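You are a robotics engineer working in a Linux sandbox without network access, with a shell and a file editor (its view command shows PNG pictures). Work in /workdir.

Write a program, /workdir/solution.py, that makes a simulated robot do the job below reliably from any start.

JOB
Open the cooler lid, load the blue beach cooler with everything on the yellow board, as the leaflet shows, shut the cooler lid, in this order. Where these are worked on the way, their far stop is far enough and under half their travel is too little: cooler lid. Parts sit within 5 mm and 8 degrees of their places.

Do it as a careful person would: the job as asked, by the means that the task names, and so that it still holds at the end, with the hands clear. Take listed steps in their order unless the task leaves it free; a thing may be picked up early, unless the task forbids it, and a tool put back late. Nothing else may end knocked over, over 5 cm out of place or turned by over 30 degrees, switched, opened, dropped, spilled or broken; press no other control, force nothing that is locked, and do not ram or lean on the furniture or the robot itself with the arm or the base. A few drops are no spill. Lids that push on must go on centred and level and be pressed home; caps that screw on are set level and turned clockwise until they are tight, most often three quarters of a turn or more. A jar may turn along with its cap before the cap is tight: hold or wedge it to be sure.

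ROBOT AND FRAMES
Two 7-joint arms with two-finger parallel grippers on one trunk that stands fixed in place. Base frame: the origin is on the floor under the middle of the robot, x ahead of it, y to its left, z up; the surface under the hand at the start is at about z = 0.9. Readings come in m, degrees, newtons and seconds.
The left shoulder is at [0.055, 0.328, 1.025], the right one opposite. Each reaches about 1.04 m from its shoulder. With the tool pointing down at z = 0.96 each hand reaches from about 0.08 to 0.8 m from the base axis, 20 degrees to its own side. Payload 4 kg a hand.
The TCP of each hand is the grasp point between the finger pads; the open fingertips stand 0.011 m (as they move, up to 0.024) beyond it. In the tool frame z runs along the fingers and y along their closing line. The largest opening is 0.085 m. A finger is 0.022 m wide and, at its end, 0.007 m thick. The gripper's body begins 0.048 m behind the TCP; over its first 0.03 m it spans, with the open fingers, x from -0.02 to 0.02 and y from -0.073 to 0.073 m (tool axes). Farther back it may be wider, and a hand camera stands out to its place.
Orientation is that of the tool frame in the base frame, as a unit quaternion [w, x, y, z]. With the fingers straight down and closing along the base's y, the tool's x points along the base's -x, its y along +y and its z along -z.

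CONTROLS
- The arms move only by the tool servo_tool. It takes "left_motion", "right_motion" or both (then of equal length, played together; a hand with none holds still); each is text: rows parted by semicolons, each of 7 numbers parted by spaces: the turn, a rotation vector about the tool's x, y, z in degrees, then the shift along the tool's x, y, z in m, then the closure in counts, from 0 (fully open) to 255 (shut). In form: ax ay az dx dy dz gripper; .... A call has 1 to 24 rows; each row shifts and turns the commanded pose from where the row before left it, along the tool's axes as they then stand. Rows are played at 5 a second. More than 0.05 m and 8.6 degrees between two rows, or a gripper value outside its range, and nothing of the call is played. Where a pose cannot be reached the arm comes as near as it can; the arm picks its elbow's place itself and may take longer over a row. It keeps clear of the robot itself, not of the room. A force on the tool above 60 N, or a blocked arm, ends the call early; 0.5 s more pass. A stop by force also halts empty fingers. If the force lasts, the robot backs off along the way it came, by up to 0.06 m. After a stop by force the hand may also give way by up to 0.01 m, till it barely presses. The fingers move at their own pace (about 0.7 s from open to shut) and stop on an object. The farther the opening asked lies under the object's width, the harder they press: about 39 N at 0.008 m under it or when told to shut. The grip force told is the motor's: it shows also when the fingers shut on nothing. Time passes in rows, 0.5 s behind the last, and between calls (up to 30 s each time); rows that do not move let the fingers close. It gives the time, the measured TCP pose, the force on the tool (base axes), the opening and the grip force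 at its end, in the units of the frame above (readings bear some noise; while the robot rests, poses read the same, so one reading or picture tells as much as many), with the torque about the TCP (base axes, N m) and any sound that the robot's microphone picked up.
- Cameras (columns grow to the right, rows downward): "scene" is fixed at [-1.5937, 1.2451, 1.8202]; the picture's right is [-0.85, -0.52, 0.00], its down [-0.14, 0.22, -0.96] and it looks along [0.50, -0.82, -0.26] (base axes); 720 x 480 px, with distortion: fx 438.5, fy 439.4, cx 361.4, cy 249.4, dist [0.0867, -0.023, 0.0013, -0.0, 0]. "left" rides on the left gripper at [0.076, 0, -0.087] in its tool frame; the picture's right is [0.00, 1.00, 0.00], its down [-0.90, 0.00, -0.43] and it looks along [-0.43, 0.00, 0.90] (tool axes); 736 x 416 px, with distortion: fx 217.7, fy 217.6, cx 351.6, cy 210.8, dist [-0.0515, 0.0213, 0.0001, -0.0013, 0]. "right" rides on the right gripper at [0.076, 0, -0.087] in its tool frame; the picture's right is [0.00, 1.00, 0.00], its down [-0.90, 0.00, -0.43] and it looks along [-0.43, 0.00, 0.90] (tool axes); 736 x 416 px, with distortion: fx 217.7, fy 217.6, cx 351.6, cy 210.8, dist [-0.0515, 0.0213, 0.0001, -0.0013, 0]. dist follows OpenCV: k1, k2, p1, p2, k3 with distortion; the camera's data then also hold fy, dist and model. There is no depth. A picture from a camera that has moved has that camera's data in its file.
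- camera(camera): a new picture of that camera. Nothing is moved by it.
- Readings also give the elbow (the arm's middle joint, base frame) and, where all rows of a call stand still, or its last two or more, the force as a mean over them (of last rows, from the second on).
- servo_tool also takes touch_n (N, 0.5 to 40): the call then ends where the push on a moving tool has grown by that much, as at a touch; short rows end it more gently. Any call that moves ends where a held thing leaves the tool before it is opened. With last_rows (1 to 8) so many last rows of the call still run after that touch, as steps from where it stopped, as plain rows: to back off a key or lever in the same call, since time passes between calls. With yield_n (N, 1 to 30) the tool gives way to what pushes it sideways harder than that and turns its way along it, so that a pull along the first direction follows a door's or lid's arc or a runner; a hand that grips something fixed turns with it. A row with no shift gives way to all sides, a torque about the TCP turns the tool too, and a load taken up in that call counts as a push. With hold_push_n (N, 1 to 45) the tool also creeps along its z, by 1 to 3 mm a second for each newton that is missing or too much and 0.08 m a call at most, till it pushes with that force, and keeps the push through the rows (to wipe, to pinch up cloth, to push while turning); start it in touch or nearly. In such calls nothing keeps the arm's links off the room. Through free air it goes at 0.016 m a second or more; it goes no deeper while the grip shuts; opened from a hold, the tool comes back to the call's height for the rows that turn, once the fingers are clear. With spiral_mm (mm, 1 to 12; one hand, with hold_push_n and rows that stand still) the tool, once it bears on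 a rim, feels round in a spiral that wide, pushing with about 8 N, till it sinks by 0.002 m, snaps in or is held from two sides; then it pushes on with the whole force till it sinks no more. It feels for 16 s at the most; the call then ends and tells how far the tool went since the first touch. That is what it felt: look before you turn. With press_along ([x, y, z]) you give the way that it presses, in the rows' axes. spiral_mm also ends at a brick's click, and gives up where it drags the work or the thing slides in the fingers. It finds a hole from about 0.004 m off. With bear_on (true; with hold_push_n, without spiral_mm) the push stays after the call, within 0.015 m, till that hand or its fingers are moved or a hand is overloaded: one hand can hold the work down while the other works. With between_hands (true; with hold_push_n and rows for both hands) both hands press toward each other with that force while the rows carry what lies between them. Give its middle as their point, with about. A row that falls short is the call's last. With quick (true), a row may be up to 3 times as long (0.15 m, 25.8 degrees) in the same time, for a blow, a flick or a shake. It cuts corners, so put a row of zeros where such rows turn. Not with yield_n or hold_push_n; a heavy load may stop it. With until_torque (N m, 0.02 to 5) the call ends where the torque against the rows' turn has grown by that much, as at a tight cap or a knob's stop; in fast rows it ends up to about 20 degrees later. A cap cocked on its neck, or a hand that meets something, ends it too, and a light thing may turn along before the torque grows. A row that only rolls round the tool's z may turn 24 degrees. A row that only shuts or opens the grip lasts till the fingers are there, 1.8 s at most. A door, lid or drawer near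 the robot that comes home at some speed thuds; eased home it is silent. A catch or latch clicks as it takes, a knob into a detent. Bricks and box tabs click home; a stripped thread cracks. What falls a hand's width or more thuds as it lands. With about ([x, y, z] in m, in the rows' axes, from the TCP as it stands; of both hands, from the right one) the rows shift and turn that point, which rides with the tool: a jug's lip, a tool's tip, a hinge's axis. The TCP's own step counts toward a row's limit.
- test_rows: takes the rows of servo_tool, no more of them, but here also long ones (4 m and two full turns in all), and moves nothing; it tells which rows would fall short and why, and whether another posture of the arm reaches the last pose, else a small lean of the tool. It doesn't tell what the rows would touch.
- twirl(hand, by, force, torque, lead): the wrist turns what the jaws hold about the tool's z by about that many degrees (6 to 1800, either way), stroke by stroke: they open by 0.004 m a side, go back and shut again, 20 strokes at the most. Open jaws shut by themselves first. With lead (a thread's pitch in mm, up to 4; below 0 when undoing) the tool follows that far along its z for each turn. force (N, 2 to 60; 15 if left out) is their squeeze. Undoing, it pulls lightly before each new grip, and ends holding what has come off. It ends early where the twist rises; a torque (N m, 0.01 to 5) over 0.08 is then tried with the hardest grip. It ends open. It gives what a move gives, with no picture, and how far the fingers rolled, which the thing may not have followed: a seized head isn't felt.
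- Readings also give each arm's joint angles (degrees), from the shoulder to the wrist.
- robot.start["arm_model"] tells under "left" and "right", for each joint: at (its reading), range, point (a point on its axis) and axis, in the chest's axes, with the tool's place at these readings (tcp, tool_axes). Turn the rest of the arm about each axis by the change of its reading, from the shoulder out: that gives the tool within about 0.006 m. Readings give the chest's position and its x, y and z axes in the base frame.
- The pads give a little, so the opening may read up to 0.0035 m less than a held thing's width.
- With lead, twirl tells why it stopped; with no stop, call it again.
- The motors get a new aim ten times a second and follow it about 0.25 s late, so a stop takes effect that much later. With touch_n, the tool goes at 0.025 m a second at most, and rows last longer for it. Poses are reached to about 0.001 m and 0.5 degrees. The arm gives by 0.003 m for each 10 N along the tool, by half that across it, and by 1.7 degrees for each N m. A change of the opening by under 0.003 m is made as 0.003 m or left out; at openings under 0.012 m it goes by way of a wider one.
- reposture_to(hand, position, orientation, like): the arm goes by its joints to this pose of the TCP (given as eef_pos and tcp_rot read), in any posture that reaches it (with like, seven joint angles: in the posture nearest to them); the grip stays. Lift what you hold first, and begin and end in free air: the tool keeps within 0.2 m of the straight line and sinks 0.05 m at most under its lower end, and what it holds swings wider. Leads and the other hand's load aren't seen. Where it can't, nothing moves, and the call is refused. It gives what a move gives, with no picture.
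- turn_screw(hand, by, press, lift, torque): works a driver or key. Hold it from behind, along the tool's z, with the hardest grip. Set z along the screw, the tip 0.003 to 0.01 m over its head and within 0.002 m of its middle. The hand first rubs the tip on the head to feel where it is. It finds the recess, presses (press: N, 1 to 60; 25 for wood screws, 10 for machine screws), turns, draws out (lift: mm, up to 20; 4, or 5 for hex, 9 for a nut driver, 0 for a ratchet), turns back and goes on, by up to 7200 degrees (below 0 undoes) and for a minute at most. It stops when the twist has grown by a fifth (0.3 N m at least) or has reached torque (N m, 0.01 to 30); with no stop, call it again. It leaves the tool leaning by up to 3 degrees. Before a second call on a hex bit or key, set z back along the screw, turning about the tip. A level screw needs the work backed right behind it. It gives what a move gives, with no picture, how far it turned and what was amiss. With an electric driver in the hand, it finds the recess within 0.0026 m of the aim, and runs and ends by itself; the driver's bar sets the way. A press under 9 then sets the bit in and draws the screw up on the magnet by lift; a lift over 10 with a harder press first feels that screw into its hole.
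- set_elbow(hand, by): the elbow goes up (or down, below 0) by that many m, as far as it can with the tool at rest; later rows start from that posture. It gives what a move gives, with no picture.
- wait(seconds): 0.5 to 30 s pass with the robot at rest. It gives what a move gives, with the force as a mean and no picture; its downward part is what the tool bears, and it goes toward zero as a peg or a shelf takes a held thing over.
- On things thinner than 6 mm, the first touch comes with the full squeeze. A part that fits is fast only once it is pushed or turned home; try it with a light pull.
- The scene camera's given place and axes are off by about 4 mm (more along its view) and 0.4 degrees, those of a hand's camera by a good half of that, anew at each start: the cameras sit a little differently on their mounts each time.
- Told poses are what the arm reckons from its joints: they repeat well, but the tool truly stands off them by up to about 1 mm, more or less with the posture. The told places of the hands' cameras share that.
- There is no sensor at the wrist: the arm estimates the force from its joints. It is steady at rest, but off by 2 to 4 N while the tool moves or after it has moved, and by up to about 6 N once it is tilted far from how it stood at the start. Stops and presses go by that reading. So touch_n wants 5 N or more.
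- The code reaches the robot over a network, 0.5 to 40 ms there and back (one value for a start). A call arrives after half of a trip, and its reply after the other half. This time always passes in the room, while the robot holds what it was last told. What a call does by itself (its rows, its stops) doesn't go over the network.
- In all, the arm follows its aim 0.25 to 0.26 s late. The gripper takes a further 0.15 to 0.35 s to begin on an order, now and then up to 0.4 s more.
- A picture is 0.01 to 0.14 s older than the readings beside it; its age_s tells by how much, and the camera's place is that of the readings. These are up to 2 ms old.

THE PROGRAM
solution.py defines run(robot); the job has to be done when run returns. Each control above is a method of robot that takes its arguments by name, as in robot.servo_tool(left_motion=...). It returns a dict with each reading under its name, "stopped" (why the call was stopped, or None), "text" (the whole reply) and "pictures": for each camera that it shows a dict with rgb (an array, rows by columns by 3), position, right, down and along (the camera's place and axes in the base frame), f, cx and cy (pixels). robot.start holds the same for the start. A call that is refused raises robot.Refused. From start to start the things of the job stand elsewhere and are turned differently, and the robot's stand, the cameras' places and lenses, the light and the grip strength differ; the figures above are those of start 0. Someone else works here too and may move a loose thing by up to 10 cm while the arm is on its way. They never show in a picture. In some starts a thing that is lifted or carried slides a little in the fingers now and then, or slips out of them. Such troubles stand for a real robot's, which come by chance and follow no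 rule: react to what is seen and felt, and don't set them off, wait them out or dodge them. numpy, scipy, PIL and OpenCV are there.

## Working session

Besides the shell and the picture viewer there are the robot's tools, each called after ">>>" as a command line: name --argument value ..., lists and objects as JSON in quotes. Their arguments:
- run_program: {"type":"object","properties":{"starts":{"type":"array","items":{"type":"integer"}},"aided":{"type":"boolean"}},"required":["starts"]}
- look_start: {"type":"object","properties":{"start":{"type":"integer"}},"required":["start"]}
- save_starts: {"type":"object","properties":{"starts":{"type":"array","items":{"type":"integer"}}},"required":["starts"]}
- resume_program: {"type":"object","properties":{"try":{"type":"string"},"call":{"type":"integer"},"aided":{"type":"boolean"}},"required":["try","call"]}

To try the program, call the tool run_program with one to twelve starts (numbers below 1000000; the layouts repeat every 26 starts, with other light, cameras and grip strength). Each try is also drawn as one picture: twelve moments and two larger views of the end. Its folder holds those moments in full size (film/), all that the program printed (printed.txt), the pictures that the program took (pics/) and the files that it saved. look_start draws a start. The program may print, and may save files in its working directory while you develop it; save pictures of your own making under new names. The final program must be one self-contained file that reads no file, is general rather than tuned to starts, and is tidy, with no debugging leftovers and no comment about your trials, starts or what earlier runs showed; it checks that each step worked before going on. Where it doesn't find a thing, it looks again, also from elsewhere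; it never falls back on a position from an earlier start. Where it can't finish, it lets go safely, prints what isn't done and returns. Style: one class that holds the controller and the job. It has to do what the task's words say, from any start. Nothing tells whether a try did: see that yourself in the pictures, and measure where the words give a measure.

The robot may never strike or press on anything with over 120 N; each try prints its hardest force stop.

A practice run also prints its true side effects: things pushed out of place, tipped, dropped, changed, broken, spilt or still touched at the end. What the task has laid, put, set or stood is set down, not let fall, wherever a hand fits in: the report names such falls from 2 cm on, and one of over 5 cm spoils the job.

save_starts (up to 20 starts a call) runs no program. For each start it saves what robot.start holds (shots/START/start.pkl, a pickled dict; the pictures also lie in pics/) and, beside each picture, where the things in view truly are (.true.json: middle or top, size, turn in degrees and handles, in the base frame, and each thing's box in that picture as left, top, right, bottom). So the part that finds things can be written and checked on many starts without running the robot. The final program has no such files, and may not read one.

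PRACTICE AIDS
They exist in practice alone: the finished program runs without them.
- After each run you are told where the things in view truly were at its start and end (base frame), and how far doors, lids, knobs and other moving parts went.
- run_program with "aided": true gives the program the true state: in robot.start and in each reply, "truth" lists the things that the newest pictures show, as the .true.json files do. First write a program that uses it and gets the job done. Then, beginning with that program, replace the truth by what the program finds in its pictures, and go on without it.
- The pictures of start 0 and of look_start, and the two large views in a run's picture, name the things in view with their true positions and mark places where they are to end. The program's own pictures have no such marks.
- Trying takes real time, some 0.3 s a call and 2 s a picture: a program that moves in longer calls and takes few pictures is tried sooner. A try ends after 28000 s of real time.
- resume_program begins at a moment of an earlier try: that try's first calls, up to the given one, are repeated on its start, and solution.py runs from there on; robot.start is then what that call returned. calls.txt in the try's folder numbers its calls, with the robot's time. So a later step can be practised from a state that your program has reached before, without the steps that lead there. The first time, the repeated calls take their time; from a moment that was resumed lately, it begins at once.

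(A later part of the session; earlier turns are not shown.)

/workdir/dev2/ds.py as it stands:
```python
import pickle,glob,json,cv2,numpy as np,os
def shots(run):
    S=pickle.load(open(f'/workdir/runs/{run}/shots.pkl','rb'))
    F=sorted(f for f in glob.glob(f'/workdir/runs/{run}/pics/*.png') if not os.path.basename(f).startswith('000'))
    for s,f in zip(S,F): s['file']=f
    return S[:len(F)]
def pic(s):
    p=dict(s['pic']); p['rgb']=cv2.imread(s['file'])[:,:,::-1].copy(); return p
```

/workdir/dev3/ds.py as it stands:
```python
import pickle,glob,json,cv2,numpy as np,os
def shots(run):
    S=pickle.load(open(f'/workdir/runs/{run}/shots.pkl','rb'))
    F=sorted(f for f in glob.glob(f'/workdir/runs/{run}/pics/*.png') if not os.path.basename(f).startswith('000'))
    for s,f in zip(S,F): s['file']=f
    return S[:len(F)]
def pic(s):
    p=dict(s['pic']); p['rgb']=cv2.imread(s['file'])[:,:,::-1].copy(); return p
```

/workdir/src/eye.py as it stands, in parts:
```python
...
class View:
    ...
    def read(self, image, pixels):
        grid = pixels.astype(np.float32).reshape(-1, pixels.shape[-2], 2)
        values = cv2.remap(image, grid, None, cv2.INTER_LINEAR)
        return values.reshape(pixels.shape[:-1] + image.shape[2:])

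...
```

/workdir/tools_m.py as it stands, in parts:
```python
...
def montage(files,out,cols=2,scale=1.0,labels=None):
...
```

```bash
cd /workdir && cat dev3/ctl.py
```

```text
import numpy as np
import cv2
from scipy.spatial.transform import Rotation

COUNTER = 0.900
BOARD = COUNTER + 0.012
RIM = COUNTER + 0.165
FLOOR = COUNTER + 0.018
OPENING = 0.0852
CAMERA = np.array([0.076, 0.0, -0.087])
SIDE = {"left": 1, "right": -1}
PINS = {"thermometer": dict(tube=0.048, stem=0.044, lies=0.016, width=0.032, hold=(0.002, 0.004)),
        "marker": dict(tube=-0.048, stem=0.046, lies=0.006, width=0.030, hold=(-0.0057, 0.008))}
SLOTS = {"yellow": 0.0785, "blue": 0.0355, "green": -0.0785, "red": -0.0355}


class Trouble(Exception):
    pass


def shift(x=0.0, y=0.0, z=0.0):
    pose = np.eye(4)
    pose[:3, 3] = x, y, z
    return pose


def turn(axis, degrees):
    pose = np.eye(4)
    pose[:3, :3] = Rotation.from_euler(axis, degrees, degrees=True).as_matrix()
    return pose


def tool(yaw=0.0, pitch=0.0, spin=0.0):
    return turn("z", yaw) @ turn("y", -pitch) @ turn("x", 180) @ turn("z", spin)


def place(pose, points):
    return np.asarray(points) @ pose[:3, :3].T + pose[:3, 3]


def inv(pose):
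    return np.linalg.inv(pose)


def heading(pose):
    return np.degrees(np.arctan2(pose[1, 0], pose[0, 0]))


def wrap(angle, period=360.0):
    return (angle + period / 2) % period - period / 2


def gap(a, b):
    return np.linalg.norm(a[:3, 3] - b[:3, 3]), np.degrees(Rotation.from_matrix(a[:3, :3].T @ b[:3, :3]).magnitude())


def blend(a, b, share):
    pose = shift(*((1 - share) * a[:3, 3] + share * b[:3, 3]))
    twist = Rotation.from_matrix(a[:3, :3].T @ b[:3, :3]).as_rotvec()
    pose[:3, :3] = a[:3, :3] @ Rotation.from_rotvec(share * twist).as_matrix()
    return pose


def at_height(pose, z):
    return shift(z=z - pose[2, 3]) @ pose


def fingertip(width):
    return 0.011 + 0.93 * (np.sqrt(0.05715 ** 2 - (0.0376 - (OPENING - width) / 2) ** 2) - 0.043)


class CoolerJob:
    def __init__(self, robot):
        self.robot = robot
        self.state = robot.start
        self.width = {"left": OPENING, "right": OPENING}
        self.cooler = self.insert = self.board = None
        self.loaded = set()

    # ---- controller
    def tcp(self, hand):
        w, x, y, z = self.state[hand + "_tcp_rot"]
        pose = shift(*self.state[hand + "_eef_pos"])
        pose[:3, :3] = Rotation.from_quat([x, y, z, w]).as_matrix()
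        return pose

    def rows(self, hand, poses, step=0.04):
        closure = int(np.clip(round(255 * (1 - self.width[hand] / OPENING)), 0, 255))
        rows, here = [], self.tcp(hand)
        for pose in poses:
            distance, angle = gap(here, pose)
            count = int(max(1, np.ceil(distance / step), np.ceil(angle / min(7.5, 250 * step))))
            twist = Rotation.from_matrix(here[:3, :3].T @ pose[:3, :3]).as_rotvec() / count
            for k in range(count):
                axes = here[:3, :3] @ Rotation.from_rotvec(twist * k).as_matrix()
                row = [*np.degrees(twist), *(axes.T @ (pose[:3, 3] - here[:3, 3]) / count)]
                rows.append(" ".join(f"{v:.5f}" for v in row) + f" {closure}")
            here = pose
        return rows

    def play(self, hand, rows, **options):
        for first in range(0, len(rows), 24):
            self.state = self.robot.servo_tool(**{hand + "_motion": "; ".join(rows[first:first + 24])}, **options)
            if self.state["stopped"] or "out of reach" in self.state["text"]:
                return False
        return True

    def move(self, hand, *poses, step=0.04):
        done = self.play(hand, self.rows(hand, poses, step))
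        distance, angle = gap(self.tcp(hand), poses[-1])
        self.note("move", hand, poses[-1])
        if not done or distance > 0.006 or angle > 3:
            raise Trouble(f"the {hand} hand did not get where it was sent: " + self.state["text"][-400:])

    def feel(self, hand, pose, force=6, step=0.005):
        for _ in range(2):
            if self.play(hand, self.rows(hand, [pose], step), touch_n=force):
                break
        self.note("feel", hand, pose)
        return gap(self.tcp(hand), pose)[0]

    def grip(self, hand, width):
        self.width[hand] = width
        self.play(hand, self.rows(hand, [self.tcp(hand)]))
        self.note("grip", hand, self.tcp(hand))
        return self.state[hand + "_gripper_width"]

    def wrist(self, hand, pose):
        return pose[:3, 3] - 0.309 * pose[:3, 2] - [0.06, 0.33 * SIDE[hand], 1.025]

    def stretch(self, hand, pose):
        return np.linalg.norm(self.wrist(hand, pose))

    def azimuth(self, hand, pose):
        x, y, _ = self.wrist(hand, pose)
        return np.degrees(np.arctan2(y, x))

    def roll(self, hand, pose):
        return wrap(np.degrees(np.arctan2(pose[0, 1], -pose[1, 1])) - self.azimuth(hand, pose))

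    def reposture(self, hand, pose):
        azimuth, roll = self.azimuth(hand, pose), self.roll(hand, pose)
        qx, qy, qz, qw = Rotation.from_matrix(pose[:3, :3]).as_quat()
        try:
            self.state = self.robot.reposture_to(hand=hand, position=pose[:3, 3].tolist(), orientation=[qw, qx, qy, qz],
                                                 like=[-azimuth, 0.0, 0.0, 85.0, 0.0, 70.0, float(roll)])
        except self.robot.Refused as refusal:
            raise Trouble(f"the {hand} arm cannot take the posture: {refusal}")
        self.note("repo", hand, pose)

    def travel(self, hand, pose, height=RIM + 0.075):
        here = self.tcp(hand)
        self.move(hand, at_height(here, max(here[2, 3], height)), at_height(pose, max(pose[2, 3], height)), pose)

    def approach(self, hand, pose):
        """Takes the empty hand to a pose over the board, by way of an unwound posture high above it."""
        self.use(hand)
        here = self.tcp(hand)
        hub = shift(0.36, 0.28 * SIDE[hand], 1.26) @ tool(0, 20)
        joints = self.state[hand + "_joint angles"]
        if abs(joints[0]) > 70 or abs(joints[2]) > 70 or abs(joints[6]) > 100:
            self.move(hand, at_height(here, max(here[2, 3], RIM + 0.075)), shift(*(hub[:3, 3] - here[:3, 3])) @ here)
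            self.reposture(hand, hub)
        self.travel(hand, pose)

    def park(self, hand):
        here = self.tcp(hand)
        spot = shift(0.30, 0.52 * SIDE[hand], 1.30) @ tool(30 * SIDE[hand], 20)
        if gap(here, spot)[0] < 0.01:
            return
        self.width[hand] = OPENING
        self.move(hand, at_height(here, max(here[2, 3], RIM + 0.075)), shift(0.34 - here[0, 3], 0.36 * SIDE[hand] - here[1, 3], 1.28 - here[2, 3]) @ here)
        self.reposture(hand, spot)

    def use(self, hand):
        self.park("left" if hand == "right" else "right")

    def viewpoint(self, target, distance, attitude, up=12):
        sight = attitude[:3, :3] @ [-np.sin(np.radians(up)), 0, np.cos(np.radians(up))]
        return shift(*(np.asarray(target) - distance * sight - attitude[:3, :3] @ CAMERA)) @ attitude

    # ---- lid
    def lid_hold(self, angle):
        radius = 0.2245 - np.interp(angle, [45, 80], [0, 0.0015])
        point = shift(0.107, 0, RIM + 0.001) @ turn("y", angle) @ shift(-radius, 0, 0.013)
        pitch = np.interp(angle, [0, 45, 85, 108], [52, 66, 66, 56])
        return self.cooler @ shift(*point[:3, 3]) @ tool(0, pitch) @ shift(z=-0.0076)

    def open_lid(self):
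        hand = "right"
        self.move(hand, shift(0.36, -0.2, 1.27) @ tool(0, 45))
        self.cooler = self.see(hand, "shut cooler", "far")
        self.move(hand, self.viewpoint((self.cooler @ [-0.06, 0, RIM, 1])[:3], 0.27, tool(0, 50)))
        self.cooler = self.see(hand, "shut cooler", "mid")
        self.move(hand, self.lid_hold(0) @ shift(z=-0.05))
        self.cooler = self.see(hand, "shut cooler", "near")
        self.move(hand, self.lid_hold(0) @ shift(z=-0.03), self.lid_hold(0), step=0.01)
        self.grip(hand, 0.0779)
        self.move(hand, *[self.lid_hold(a) for a in np.linspace(3, 106, 35)])
        self.grip(hand, OPENING)
        self.move(hand, shift(-0.06, 0, 0.02) @ self.tcp(hand), self.over_cooler())
        self.cooler = self.see(hand, "open cooler", "mid")

    def over_cooler(self):
        return self.cooler @ shift(-0.065, 0, RIM + 0.11) @ tool(0, 25)

    def shut_lid(self):
        hand = "right"
        self.use(hand)
        self.width[hand] = OPENING
        self.approach(hand, self.over_cooler())
        self.cooler = self.see(hand, "open cooler", "end")
        hold = self.lid_hold(108)
        self.move(hand, shift(-0.09, 0, 0.03) @ hold)
        self.see(hand, "open cooler", "lid")
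        self.move(hand, shift(-0.04, 0, 0.013) @ hold, hold, step=0.01)
        self.grip(hand, 0.0779)
        self.play(hand, self.rows(hand, [self.lid_hold(a) for a in np.linspace(105, 9, 33)]))
        for angle in np.arange(7, -4, -1.0):
            self.play(hand, self.rows(hand, [self.lid_hold(angle)]))
            self.note("lid", hand, self.lid_hold(angle))
            if "click" in self.state["text"] or self.state[hand + "_force"][2] > 30:
                break
        self.grip(hand, OPENING)
        self.move(hand, self.lid_hold(0) @ shift(z=-0.05), step=0.02)
        self.see(hand, "shut cooler", "endnear")
        self.move(hand, self.viewpoint((self.cooler @ [-0.06, 0, RIM, 1])[:3], 0.27, tool(0, 50)))
        self.see(hand, "shut cooler", "end")

    # ---- parts
    def survey(self):
        hand = "right"
        self.width[hand] = OPENING
        self.approach(hand, self.cooler @ shift(-0.32, 0.07, 1.22) @ tool(0, 22))
        self.board = self.see(hand, "board", "survey")

    def pick(self, hand, name, part, hold, width, opening):
        self.use(hand)
        self.width[hand] = OPENING
        azimuth = np.degrees(np.arctan2(part[1, 3] - 0.33 * SIDE[hand], 0.6))
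        self.approach(hand, self.viewpoint((part @ [0, 0, 0.06, 1])[:3], 0.27, turn("x", 0.4 * azimuth) @ tool(0, 20)))
        part = self.see(hand, name, "mid", part)
        if name == "insert" and abs(wrap(heading(part) - azimuth)) > 90:
            part = part @ turn("z", 180)
        part = self.home_in(hand, name, part, lambda pose: shift(z=0.06) @ pose @ hold)
        self.width[hand] = opening
        self.move(hand, shift(z=0.04) @ part @ hold)
        self.feel(hand, part @ hold)
        self.grip(hand, 0.0)
        held = inv(self.tcp(hand)) @ part
        if name == "insert":
            far = max(place(part, [[x, y, 0] for x in (-0.0825, 0.0825) for y in (-0.1225, 0.1225)])[:, 0])
            up = shift(z=0.012) @ self.tcp(hand)
            self.move(hand, up, shift(min(0, self.cooler[0, 3] - 0.16 - far)) @ up, step=0.01)
        self.move(hand, shift(z=0.045) @ self.tcp(hand), step=0.01)
        here = self.tcp(hand)
        aside = here[1, 3] - self.cooler[1, 3]
        self.move(hand, shift(z=0.075) @ here, shift(0, np.clip(aside, -0.25, 0.25) - aside, 0.13) @ here, step=0.025)
        self.see(hand, name, "held", self.tcp(hand) @ held)
        return held

    def within_reach(self, hand, part, held):
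        for lean in range(0, 35, 1):
            pose = part @ turn("y", -lean) @ inv(held)
            if self.stretch(hand, pose) < 0.715:
                break
        return pose

    def eased(self, hand, pose):
        return self.within_reach(hand, shift(*pose[:3, 3]), inv(pose) @ shift(*pose[:3, 3]))

    def load_insert(self):
        hand = "right"
        part = self.see(None, "insert", "survey")
        hold = shift(z=0.100) @ tool(0, 22) @ shift(z=0.004 - fingertip(0.01))
        held = self.pick(hand, "insert", part, hold, 0.01, 0.04)
        self.move(hand, self.cooler @ shift(z=RIM + 0.02) @ inv(held), step=0.025)
        self.cooler = self.see(hand, "open cooler", "hover insert")
        self.see(None, "insert", "hover", self.tcp(hand) @ held)
        self.move(hand, self.cooler @ shift(z=RIM + 0.008) @ inv(held), step=0.01)
        self.feel(hand, self.cooler @ shift(z=RIM - 0.02) @ inv(held), step=0.002)
        self.feel(hand, self.cooler @ shift(z=FLOOR - 0.002) @ inv(held), force=8)
        self.grip(hand, 0.04)
        self.move(hand, shift(z=0.06) @ self.tcp(hand), self.over_cooler(), step=0.03)
        self.check(hand, "insert")

    def check(self, hand, name):
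        self.grip(hand, OPENING)
        self.cooler = self.see(hand, "open cooler", "after " + name)
        self.insert = self.see(None, "insert", "seated", self.cooler)
        self.loaded.add(name)

    def load_stone(self, side):
        hand = "right"
        name = "left stone" if side > 0 else "right stone"
        part = self.see(None, name, "survey")
        hold = shift(z=0.089) @ tool(90 * side, 28) @ shift(z=-fingertip(0.03))
        held = self.pick(hand, name, part, hold, 0.03, 0.055)
        seat = self.insert @ shift(0, 0.1095 * side, 0.020)
        self.move(hand, self.within_reach(hand, seat @ shift(0, -0.02 * side, 0.16), held), step=0.025)
        self.move(hand, *[self.within_reach(hand, seat @ shift(0, -y * side, z), held) for y, z in ((0.015, 0.13), (0.008, 0.10), (0.004, 0.07), (0, 0.05))], step=0.02)
        self.see(hand, name, "hover", self.tcp(hand) @ held)
        self.feel(hand, self.within_reach(hand, seat @ shift(z=0.025), held), step=0.003)
        self.feel(hand, seat @ shift(z=-0.0015) @ inv(held))
        self.grip(hand, 0.05)
        self.move(hand, self.eased(hand, shift(0, -0.008 * side, 0.04) @ self.tcp(hand)), step=0.02)
        self.move(hand, self.eased(hand, shift(-0.06, -0.05 * side, 0.06) @ self.tcp(hand)), self.over_cooler())
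        self.check(hand, name)

    def load_pack(self, colour):
        name = colour + " pack"
        part = self.see(None, name, "survey")
        y = SLOTS[colour]
        hold = shift(z=0.0485) @ tool(0, 24) @ shift(z=-0.036 - fingertip(0.026))
        ends = shift(z=0.12) @ part @ hold, self.insert @ shift(0, y, 0.06) @ hold
        hand = min(SIDE, key=lambda h: max(self.stretch(h, pose) for pose in ends) + 0.02 * SIDE[h] * (1 if y < 0 else 0))
        held = self.pick(hand, name, part, hold, 0.026, 0.055)
        lean = 6 * np.sign(y) if abs(y) > 0.05 else 0
        seat = self.insert @ shift(0, y + 0.001 * np.sign(y), 0.020 + 0.013 * np.sin(np.radians(abs(lean)))) @ turn("x", lean)
        self.move(hand, self.within_reach(hand, shift(z=0.16) @ seat, held), step=0.025)
        self.move(hand, *[self.within_reach(hand, shift(z=z) @ seat, held) for z in (0.12, 0.08, 0.05)], step=0.02)
        self.see(hand, name, "hover", self.tcp(hand) @ held)
        self.feel(hand, seat @ shift(z=-0.0015) @ inv(held))
        self.grip(hand, 0.030)
        self.move(hand, seat @ shift(z=0.035) @ inv(held), step=0.01)
        self.move(hand, shift(-0.03, 0, 0.04) @ self.tcp(hand), self.within_reach(hand, self.cooler @ shift(z=RIM), inv(self.over_cooler()) @ self.cooler @ shift(z=RIM)))
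        self.check(hand, name)

    def clearance(self, pose, opening):
        """Least distance of the gripper from the board, its holders, the counter and the leaflet's place."""
        tip, half = fingertip(opening), opening / 2
        outline = [(0.011, half, tip), (0.011, half + 0.007, tip), (0.011, half + 0.013, tip - 0.006),
                   (0.014, half + 0.014, tip - 0.04), (0.014, half + 0.031, tip - 0.047), (0.018, 0.066, -0.075),
                   (0.038, 0.03, -0.105), (0.045, 0.045, -0.25)]
        line = np.concatenate([np.linspace(a, b, 5) for a, b in zip(outline, outline[1:])])
        points = [line * [sx, sy, 1] for sx in (-1, 0, 1) for sy in (-1, 1)]
        points.append([[x, y, z] for x, z in ((0.088, -0.087), (0.1, -0.11), (-0.053, -0.087)) for y in (-0.02, 0.02)])
        x, y, z = place(inv(self.board) @ pose, np.concatenate(points)).T
        floor = np.minimum(z - COUNTER, np.maximum(np.maximum(abs(x) - 0.107, abs(y) - 0.462), z - BOARD))
        holders = np.maximum(abs(x) - 0.05, abs(abs(y) - 0.26) - 0.094)
        sockets = np.hypot(x, abs(y) - 0.41) - 0.009
        fixtures = np.maximum(np.minimum(holders, sockets), z - BOARD - 0.032)
        leaflet = np.maximum(y + 0.464, 0.87 * (0.55 * (z - BOARD) - 0.12 - x))
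        if not self.loaded:
            for middle, half, radius in ((0.335, 0.013, 0.0575), (0.255, 0.013, 0.0575), (0.18, 0.012, 0.07)):
                fixtures = np.minimum(fixtures, np.maximum(abs(abs(y) - middle) - half, np.hypot(x, z - BOARD - 0.0485) - radius))
        return floor.min(), np.minimum(fixtures, leaflet).min()

    def pin_grasp(self, hand, name, part, rest):
        """The best way to pinch a lying pin from above: its frame, rolled as the jaws will hold it, and the hold."""
        def strain(pose):
            floor, sides = self.clearance(pose, 0.016)
            return (400 * max(0, 0.0012 - floor) + 100 * max(0, 0.008 - sides)
                    + max(0, abs(self.roll(hand, pose)) - 140) / 40 + 10 * max(0, 0.36 - self.stretch(hand, pose)))

        options = []
        for pitch in (90, 75, 105, 62, 118):
            for spin in (0, 180):
                for depth in (0.008, 0.006, 0.004, 0.0025):
                    hold = shift(z=-0.02) @ tool(0, pitch, spin) @ shift(z=depth - fingertip(0.006))
                    cost = strain(rest @ hold) - 30 * depth + abs(pitch - 90) / 300
                    for roll in (0, -12, 12, -24, 24, -36, 36) if name == "thermometer" else (0,):
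                        frame = part @ turn("z", roll)
                        options.append((cost + strain(frame @ hold) + abs(roll) / 300, frame, hold))
        cost, frame, hold = min(options, key=lambda option: option[0])
        self.debug("pin grasp", round(cost, 2), np.round(self.clearance(frame @ hold, 0.016), 4), (frame @ hold)[:3, 2].round(2), round(self.roll(hand, frame @ hold)), round(self.roll(hand, rest @ hold)))
        return frame, hold

    def home_in(self, hand, name, part, station, tag="near"):
        """Looks at a part from the station that belongs to it, until it is found where it was last seen."""
        for _ in range(6):
            self.swing(hand, station(part))
            seen = self.see(hand, name, tag, part)
            distance, angle = gap(seen, part)
            if distance < 0.005 and angle < 8:
                return seen
            self.debug("MOVED", name, round(distance, 3), round(angle))
            self.move(hand, shift(z=0.05) @ self.tcp(hand))
            self.state = self.robot.wait(seconds=2.0)
            part = self.see(hand, name, "again", seen)
        raise Trouble(f"the {name} does not stay in one place")

    def swing(self, hand, pose, step=0.04):
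        """Moves in a straight line, turning the wrist the way round that its last joint allows."""
        here = self.tcp(hand)
        twist = self.roll(hand, pose) - self.roll(hand, here)
        shares = (0.25, 0.5, 0.75) if abs(twist) > 90 else ()
        way = [blend(here @ turn("z", -twist * k), pose @ turn("z", twist * (1 - k)), k) for k in shares]
        self.move(hand, *way, pose, step=step)

    def lying(self, name, x, y, stem):
        return self.board @ shift(x, y, BOARD + PINS[name]["lies"] + 0.0005) @ turn("z", stem + 180) @ turn("y", 90)

    def secure_thermometer(self):
        name = "thermometer"
        self.approach("right", self.viewpoint((self.board @ [-0.06, -0.3, BOARD, 1])[:3], 0.36, tool(0, 15), up=18))
        part = self.see("right", name, "early")
        x, y, z = place(inv(self.board) @ part, [0, 0, 0.007])
        across = abs((inv(self.board) @ part)[1, 2])
        self.debug("thermometer at", round(x, 3), round(y, 3), round(z, 3), round(across, 2))
        if z > BOARD + 0.011 and x + 0.105 < 0.018 * across:
            self.lay_out(name, part, self.lying(name, -0.082, -0.295, 180))

    def lay_out(self, name, part, rest):
        """Pinches a lying pin by its stem and lays it down again as given."""
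        hand = "left" if part[1, 3] > self.board[1, 3] + 0.15 else "right"
        self.width[hand] = OPENING
        side = SIDE[hand]
        self.approach(hand, self.viewpoint(part[:3, 3], 0.30, turn("x", -20 if side < 0 else 0) @ tool(0, 15)))
        part = self.see(hand, name, "mid", part)
        self.width[hand] = 0.016

        def station(lying):
            frame, hold = self.pin_grasp(hand, name, lying, rest)
            return frame @ hold @ shift(z=-0.085)

        self.swing(hand, station(part) @ shift(z=-0.08))
        part, hold = self.pin_grasp(hand, name, self.home_in(hand, name, part, station), rest)
        self.swing(hand, part @ hold @ shift(z=-0.05))
        self.move(hand, part @ hold @ shift(z=-0.03))
        self.feel(hand, part @ hold)
        self.grip(hand, 0.0)
        held = inv(self.tcp(hand)) @ part
        self.move(hand, self.tcp(hand) @ shift(z=-0.04), step=0.01)
        self.move(hand, self.tcp(hand) @ shift(z=-0.11))
        self.move(hand, at_height(self.tcp(hand), max(self.tcp(hand)[2, 3], BOARD + 0.15)))
        self.see(hand, name, "held", self.tcp(hand) @ held)
        down = rest @ inv(held)
        self.swing(hand, shift(z=0.14) @ down)
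        self.move(hand, shift(z=0.025) @ down)
        self.feel(hand, down, step=0.003)
        self.grip(hand, 0.03)
        self.move(hand, shift(z=0.04) @ down, step=0.02)
        self.move(hand, shift(z=0.12) @ down)
        self.see(hand, name, "put down", rest)
        self.move(hand, shift(z=0.16) @ down)

    def load_pin(self, name, side):
        pin = PINS[name]
        hand = "left" if side > 0 else "right"
        self.width[hand] = OPENING
        self.approach(hand, self.viewpoint((self.board @ [0, 0.27 * side, BOARD, 1])[:3], 0.40, tool(0, 15), up=18))
        part = self.see(hand, name, "far")
        hold = shift(pin["hold"][0], 0, pin["hold"][1]) @ tool(0, 24, 180) @ shift(z=-fingertip(pin["width"]))
        hand = "right"
        rest = self.lying(name, 0, 0.085, 98)
        for _ in range(4):
            self.lay_out(name, part, rest)
            self.width[hand] = OPENING
            self.approach(hand, self.viewpoint(rest[:3, 3], 0.25, tool(90, 35)))
            part = self.see(hand, name, "laid mid", rest)
            if gap(part, rest)[0] > 0.025 or gap(part, rest)[1] > 12:
                continue
            self.move(hand, shift(z=0.08) @ part @ hold @ shift(z=-0.02))
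            self.move(hand, shift(z=0.025) @ part @ hold @ shift(z=-0.02))
            seen = self.see(hand, name, "laid near", part)
            if gap(seen, part)[0] < 0.004:
                self.width[hand] = pin["width"] + 0.016
                self.move(hand, shift(z=0.02) @ seen @ hold)
                self.feel(hand, seen @ hold)
                seen = self.see(hand, name, "laid grasp", seen)
            if gap(seen, part)[0] < 0.004:
                break
            self.debug("MOVED laid", name)
            self.move(hand, shift(z=0.08) @ self.tcp(hand), self.viewpoint(rest[:3, 3], 0.28, tool(90, 35)))
            self.state = self.robot.wait(seconds=2.0)
            part = self.see(hand, name, "again", seen)
        part = seen
        self.grip(hand, 0.0)
        held = inv(self.tcp(hand)) @ part
        held[1, 3] = 0
        self.move(hand, shift(z=0.03) @ self.tcp(hand), step=0.01)
        self.move(hand, shift(z=0.19) @ self.tcp(hand))
        self.see(hand, name, "held2", self.tcp(hand) @ held)
        seat = self.insert @ shift(pin["tube"], 0, 0.096)
        hover = seat @ shift(z=pin["stem"] + 0.008) @ inv(held)
        high = seat @ shift(z=0.125) @ inv(held)
        self.move(hand, self.cooler @ shift(-0.17, 0, RIM + 0.10) @ tool(0, 24, 180), high)
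        self.see(hand, name, "high", self.tcp(hand) @ held)
        self.move(hand, hover, step=0.02)
        part = self.see(hand, name, "hover", self.tcp(hand) @ held)
        self.feel(hand, seat @ shift(z=0.013) @ inv(held), step=0.002)
        self.see(hand, name, "in", self.tcp(hand) @ held)
        self.grip(hand, pin["width"] + 0.005)
        self.move(hand, shift(z=0.04) @ self.tcp(hand), step=0.01)
        self.move(hand, shift(-0.03, 0, 0.06) @ self.tcp(hand))
        self.see(hand, name, "left in", seat)
        self.move(hand, self.cooler @ shift(-0.15, 0, RIM + 0.13) @ tool(90, 0), self.over_cooler())
        self.check(hand, name)

    def run(self):
        self.park("left")
        self.approach("right", shift(0.36, -0.28, 1.26) @ tool(0, 20))
        self.open_lid()
        self.survey()
        self.secure_thermometer()
        self.survey()
        self.load_insert()
        for side in (1, -1):
            self.load_stone(side)
        self.survey()
        for colour in SLOTS:
            self.load_pack(colour)
        self.load_pin("thermometer", -1)
        self.load_pin("marker", 1)
        self.shut_lid()
```

```bash
cd /workdir && cat dev3/aid.py; cat dev3/t2.py; cat tools_m.py
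```

```text
import pickle, traceback
NAMES = {"shut cooler": "beach cooler", "open cooler": "beach cooler", "board": "yellow parts board", "insert": "cooler insert",
         "thermometer": "dial thermometer", "marker": "table marker", "left stone": "warming stone", "right stone": "warming stone"}
def things(r):
    t = r.get("truth") or []
    return t if isinstance(t, list) else t["things"]
def true_pose(name, ts, near=None, board=None):
    c = [t for t in ts if t["name"] == NAMES.get(name, name.replace(" pack", " tortilla pack"))]
    if "cooler" in name and not c:
        c = [dict(centre=[t["pivot"][0] - 0.107, t["pivot"][1], 0], yaw=-90) for t in ts if t["name"] == "cooler lid"]
    if not c: return None
    if "stone" in name:
        if near is not None: c.sort(key=lambda t: np.linalg.norm(np.array(t["centre"]) - near[:3, 3]))
        else:
            c = [t for t in c if t["centre"][2] < 0.975 and abs(t["centre"][2] - 0.965) < 0.003]
            if len(c) < 2: return None
            c.sort(key=lambda t: t["centre"][1] * (-1 if "left" in name else 1))
    t = c[0]; x, y, z = t["centre"]
    if name in PINS:
        P = shift(x, y, z) @ turn("z", t["yaw"] + 90) @ turn("y", -t["tilt"])
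        if t["tilt"] > 45 and near is not None:
            Q = shift(x, y, z) @ turn("z", t["yaw"] - 90) @ turn("y", -t["tilt"])
            if Q[:3, 2] @ near[:3, 2] > P[:3, 2] @ near[:3, 2]: P = Q
        if t["tilt"] > 45: P = P @ turn("z", 180)
        return P @ shift(z=PINS[name]["stem"] - t["size"][2] / 2)
    z = 0 if "cooler" in name or name == "board" else t["foot_top_z"][0]
    h = heading(near) if near is not None else 0
    return shift(x, y, z) @ turn("z", h + wrap(t["yaw"] + 90 - h, 180))
class Aided(CoolerJob):
    def __init__(s, robot):
        super().__init__(robot); s.log = open("log.txt", "w"); s.shots = []; s.last = things(robot.start); s.memo = {}
    def note(s, what, hand, pose):
        r = s.state; e = (s.tcp(hand)[:3, 3] - pose[:3, 3]) * 1000
        extra = [l[:160] for l in r["text"].split("\n") if "heard" in l or "reach" in l]
        print(f"{r['time_s']:6.1f} {what} {hand[0]}", pose[:3, 3].round(3), "e", e.round(1), "F", r[hand + "_force"], "w", r[hand + "_gripper_width"], r[hand + "_finger_force"],
              "J", np.round(r[hand + "_joint angles"]).astype(int), (r["stopped"] or "")[:110], *extra, file=s.log, flush=True)
    def debug(s, *a):
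        print("   ##", *a, file=s.log, flush=True)
        if "MOVED" in str(a[0]): print(round(s.state["time_s"]), *a)
    def see(s, hand, name, tag, near=None):
        if hand:
            r = s.robot.camera(camera=hand); s.last = things(r)
            p = dict(r["pictures"][hand]); p["rgb"] = None
            s.shots.append(dict(hand=hand, name=name, tag=tag, truth=s.last, pic=p, tcp=s.tcp(hand), width=s.state[hand + "_gripper_width"], time=s.state["time_s"]))
        if near is None and name in PINS: near = s.memo.get(name + "!")
        P = true_pose(name, s.last, near)
        if P is None and "stone" in name and near is None: P = true_pose(name, s.first)
        if P is None and "pack" in name and near is None: P = true_pose(name, s.first)
        if tag == "survey" and hand: s.first = s.last
        if P is not None and name in PINS: s.memo[name + "!"] = P
        if P is not None and near is not None and tag in ("held", "held2", "hover", "high", "in", "put down", "left in"):
            t = min([t for t in s.last if t["name"] == NAMES.get(name, name.replace(" pack", " tortilla pack"))], key=lambda t: np.linalg.norm(np.array(t["centre"]) - near[:3, 3]))
            mid = PINS[name]["stem"] - t["size"][2] / 2 if name in PINS else -t["size"][2] / 2
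            e = (np.array(t["centre"]) - place(near, [0, 0, -mid])) * 1000
            tilt = t.get("tilt", 0) - np.degrees(np.arccos(np.clip(near[2, 2], -1, 1)))
            s.debug("inhand", name, tag, e.round(1), round(tilt))
            if tag != "left in" and (np.linalg.norm(e) > 3 or abs(tilt) > 3): print(round(s.state["time_s"]), "OFF", name, tag, e.round(), round(tilt))
        t = [(t["centre"], t.get("yaw"), t.get("tilt")) for t in s.last if t["name"] == NAMES.get(name, name.replace(" pack", " tortilla pack"))]
        print("       see", name, tag, t, file=s.log, flush=True)
        if P is None: P = s.memo[name]
        s.memo[name] = P
        return P
def run(robot):
    j = Aided(robot)
    try: j.run(); print("done", j.state["time_s"])
    except Exception as e: print("FAIL", j.state["time_s"], repr(e)[:60], [l[:140] for l in str(e).split("\n") if "reach" in l or "stopped" in l], [f.lineno for f in traceback.extract_tb(e.__traceback__)])
    pickle.dump(j.shots, open("shots.pkl", "wb"))
exec(open('/workdir/dev3/ev.py').read())
def err(T,G,per=180): return np.r_[(T[:3,3]-G[:3,3])*1000,wrap(heading(T)-heading(G),per)].round(1)
C=cooler_shape(False);I=insert_shape()
for run in RUNS:
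    E=[];age=[];EI=[]
    for s in sel('open cooler',['mid','after*'],[run]):
        v=view(s); G=true_pose('open cooler',s['truth'])
        F=search([v],C,[G@shift(.004,-.003)@turn('z',a) for a in (-2,0,2)],lattice(.01,.01,0,.002))
        T,q=fit([v],C,F[0][1],(4,4,0,0,0,2)); E.append(np.r_[err(T,G),q]); age.append(s['pic']['age_s'])
        if s['tag']!='mid':
            GI=true_pose('insert',s['truth'])
            oth=[(C,T)]+[(pack_shape(),true_pose(c+' pack',s['truth'])) for c in('red','green','blue','yellow') if true_pose(c+' pack',s['truth']) is not None]
            F=search([v],I,[T@shift(z=FLOOR)],lattice(.004,.004,0,.001),oth)
            TI,q=fit([v],I,F[0][1],(2,2,.5,0,0,1),oth); EI.append(np.r_[err(TI,GI),q])
    E=np.array(E);EI=np.array(EI); print(run[4:],E.mean(0)[[0,1,3,4]].round(2),E.std(0)[[0,1]].round(2),'age %.2f'%np.mean(age),'| ins',EI.mean(0).round(2),EI.std(0)[:2].round(2),EI[:,4].min().round(2))
import sys,cv2,numpy as np
def montage(files,out,cols=2,scale=1.0,labels=None):
    ims=[cv2.imread(f) if isinstance(f,str) else f for f in files]
    h=max(i.shape[0] for i in ims);w=max(i.shape[1] for i in ims)
    rows=(len(ims)+cols-1)//cols
    M=np.zeros((rows*h,cols*w,3),np.uint8)
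    for k,i in enumerate(ims):
        i=i.copy()
        if labels: cv2.putText(i,str(labels[k]),(5,20),0,0.7,(0,0,255),2)
        M[k//cols*h:k//cols*h+i.shape[0],k%cols*w:k%cols*w+i.shape[1]]=i
    if scale!=1: M=cv2.resize(M,None,fx=scale,fy=scale,interpolation=cv2.INTER_AREA if scale<1 else cv2.INTER_CUBIC)
    cv2.imwrite(out,M)
```

```bash
cd /workdir && ls runs | tail -30; cat > dev3/m1.py <<'E'
exec(open('/workdir/dev3/ev.py').read())
S=shots('018_start9')
print([(i,s['name'],s['tag']) for i,s in enumerate(S)])
E
python3 dev3/m1.py
```

```text
003_start1
004_start1
005_start1
006_start1
007_start1
008_start1
009_start1
010_start1
011_start1
012_start1
013_start14
013_start3
013_start7
014_start3
015_start3
016_start3
017_start0
017_start3
017_start6
017_start7
018_start10
018_start11
018_start12
018_start13
018_start15
018_start2
018_start4
018_start5
018_start8
018_start9
[(0, 'shut cooler', 'far'), (1, 'shut cooler', 'mid'), (2, 'shut cooler', 'near'), (3, 'open cooler', 'mid'), (4, 'board', 'survey'), (5, 'thermometer', 'early'), (6, 'board', 'survey'), (7, 'insert', 'mid'), (8, 'insert', 'near'), (9, 'insert', 'held'), (10, 'open cooler', 'hover insert'), (11, 'open cooler', 'after insert'), (12, 'left stone', 'mid'), (13, 'left stone', 'near'), (14, 'left stone', 'held'), (15, 'left stone', 'hover'), (16, 'open cooler', 'after left stone'), (17, 'right stone', 'mid'), (18, 'right stone', 'near'), (19, 'right stone', 'held'), (20, 'right stone', 'hover'), (21, 'open cooler', 'after right stone'), (22, 'board', 'survey'), (23, 'yellow pack', 'mid'), (24, 'yellow pack', 'near'), (25, 'yellow pack', 'held'), (26, 'yellow pack', 'hover'), (27, 'open cooler', 'after yellow pack'), (28, 'blue pack', 'mid'), (29, 'blue pack', 'near'), (30, 'blue pack', 'held'), (31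, 'blue pack', 'hover'), (32, 'open cooler', 'after blue pack'), (33, 'green pack', 'mid'), (34, 'green pack', 'near'), (35, 'green pack', 'held'), (36, 'green pack', 'hover'), (37, 'open cooler', 'after green pack'), (38, 'red pack', 'mid'), (39, 'red pack', 'near'), (40, 'red pack', 'held'), (41, 'red pack', 'hover'), (42, 'open cooler', 'after red pack'), (43, 'thermometer', 'far'), (44, 'thermometer', 'mid'), (45, 'thermometer', 'near'), (46, 'thermometer', 'held'), (47, 'thermometer', 'put down'), (48, 'thermometer', 'laid mid'), (49, 'thermometer', 'laid near'), (50, 'thermometer', 'laid grasp'), (51, 'thermometer', 'held2'), (52, 'thermometer', 'high'), (53, 'thermometer', 'hover'), (54, 'thermometer', 'in'), (55, 'thermometer', 'left in'), (56, 'open cooler', 'after thermometer'), (57, 'marker', 'far'), (58, 'marker', 'mid'), (59, 'marker', 'near'), (60, 'marker', 'held'), (61, 'marker', 'put down'), (62, 'marker', 'laid mid'), (63, 'marker', 'laid near'), (64, 'marker', 'again'), (65, 'marker', 'mid'), (66, 'marker', 'near'), (67, 'marker', 'held'), (68, 'marker', 'put down'), (69, 'marker', 'laid mid'), (70, 'marker', 'laid near'), (71, 'marker', 'laid grasp'), (72, 'marker', 'held2'), (73, 'marker', 'high'), (74, 'marker', 'hover'), (75, 'marker', 'in'), (76, 'marker', 'left in'), (77, 'open cooler', 'after marker'), (78, 'open cooler', 'end'), (79, 'open cooler', 'lid'), (80, 'shut cooler', 'endnear'), (81, 'shut cooler', 'end')]
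```

View /workdir/start0/pics/000_scene.png

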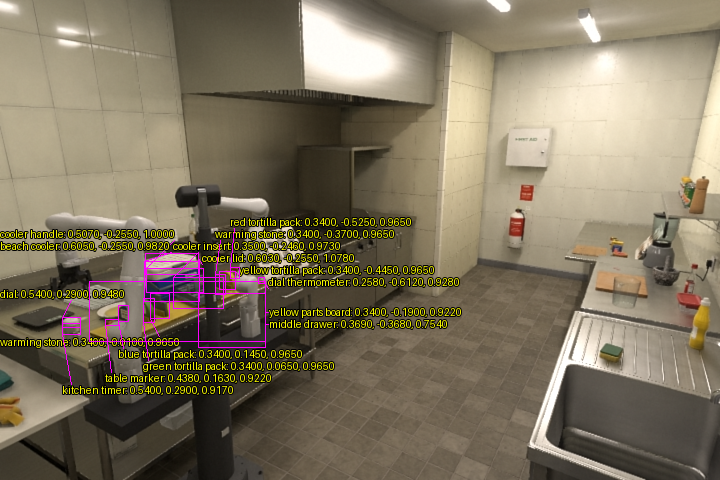

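```bash
cd /workdir && cat > dev3/m1.py <<'E'
exec(open('/workdir/dev3/ev.py').read())
S=shots(sys.argv[1]); I=[int(a) for a in sys.argv[2].split(',')]
montage([S[i]['file'] for i in I],'v/a.png',cols=int(sys.argv[3]) if len(sys.argv)>3 else 2,labels=[f"{i} {S[i]['name']} {S[i]['tag']}" for i in I],scale=float(sys.argv[4]) if len(sys.argv)>4 else 1)
E
python3 dev3/m1.py 018_start9 4,5,12,13,14,15,16,24,25,26,42,43 3 0.85
```

```text
(no output)
```

View /workdir/v/a.png

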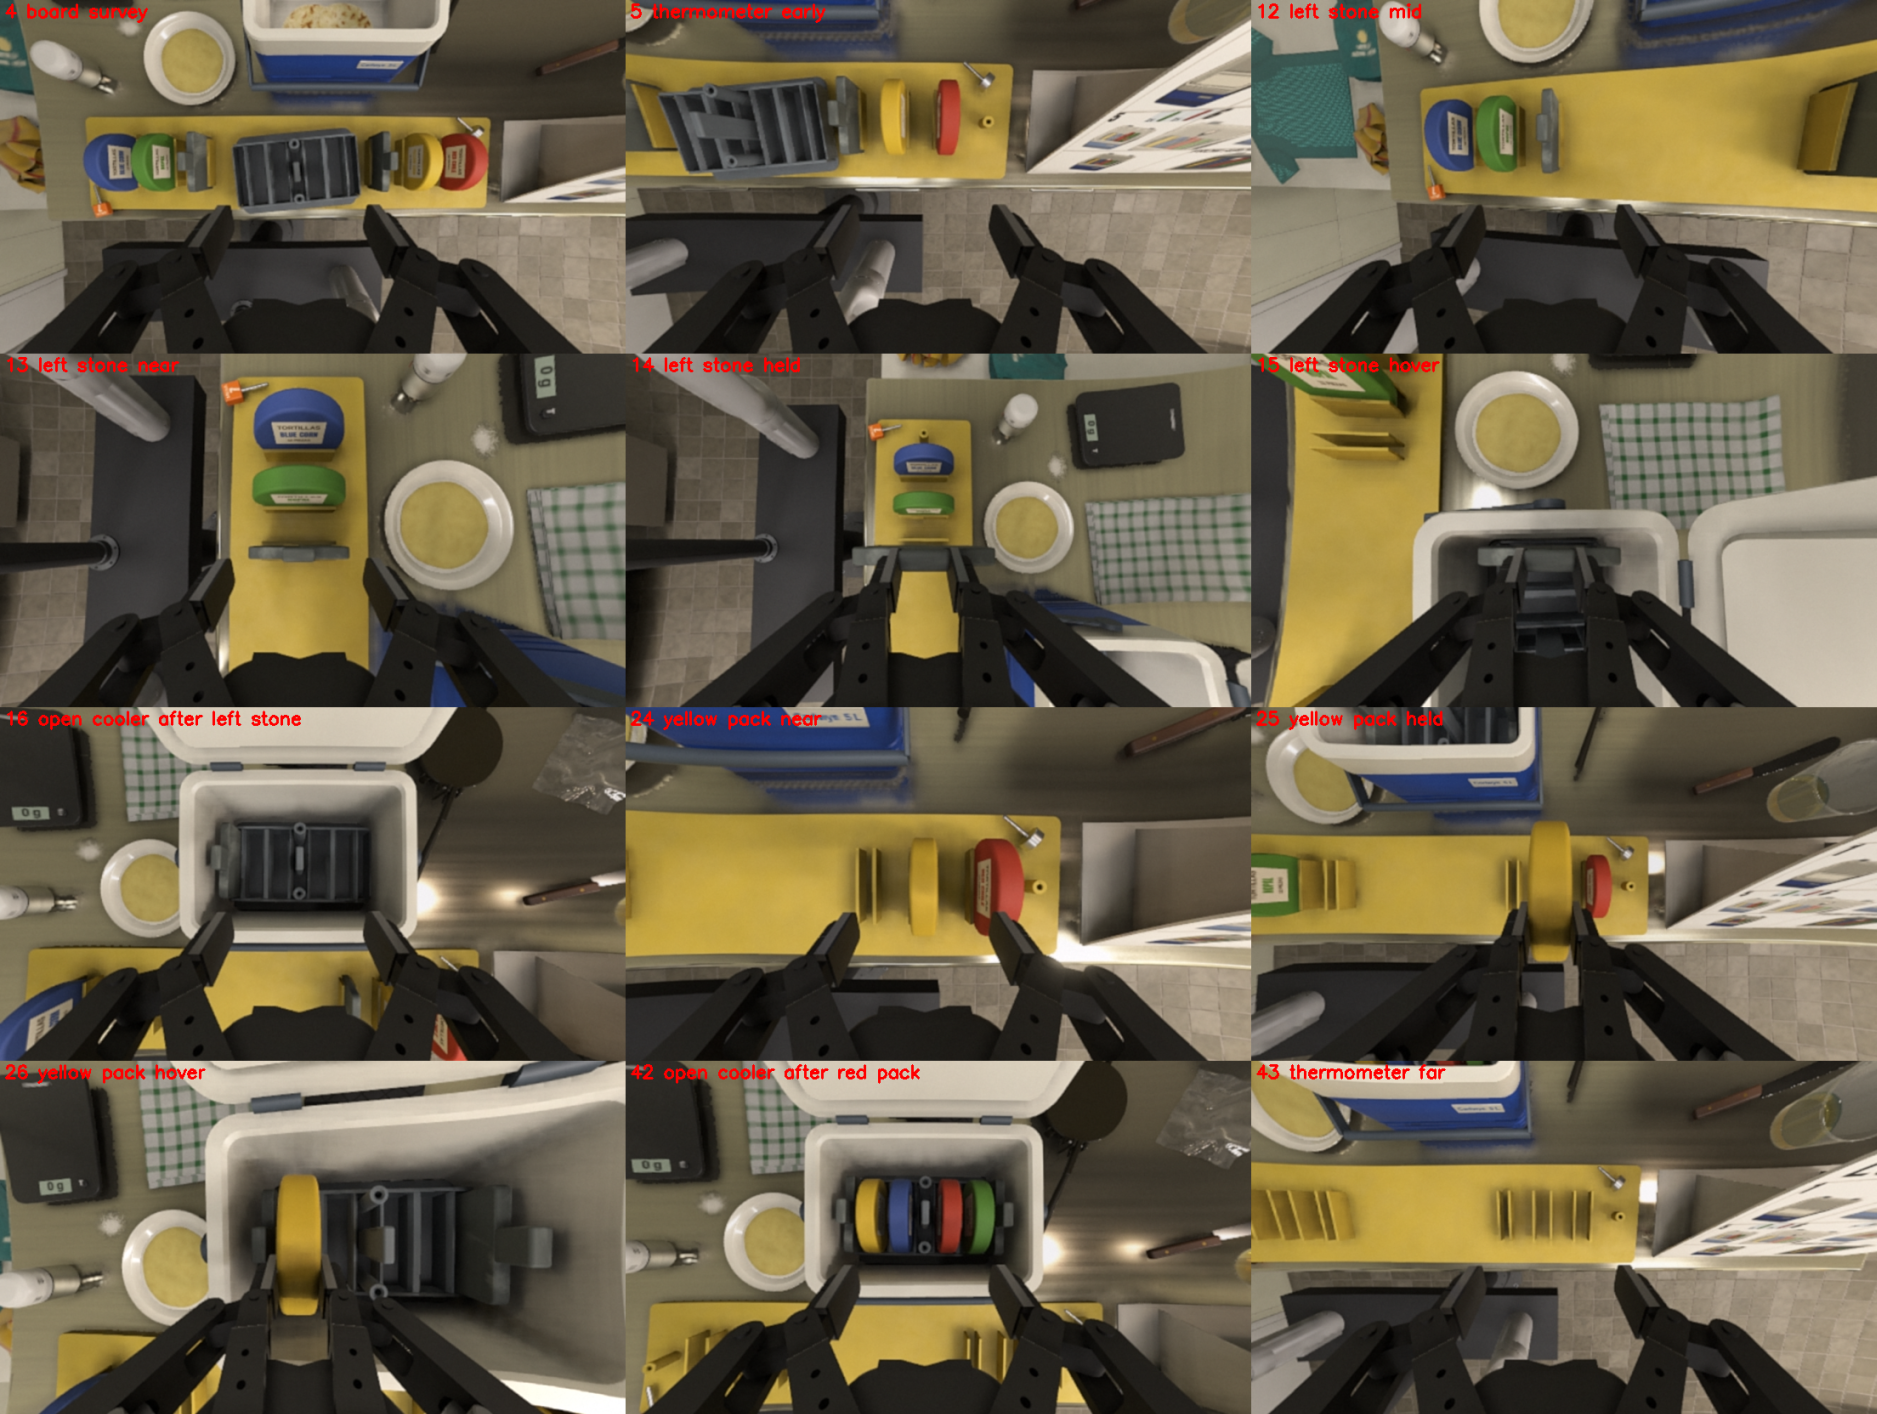

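```bash
cd /workdir && python3 dev3/m1.py 018_start9 3,9,10,44,45,46,48,49,50,51,52,53,55,59,70,72,74,77 3 0.85
```

```text
(no output)
```

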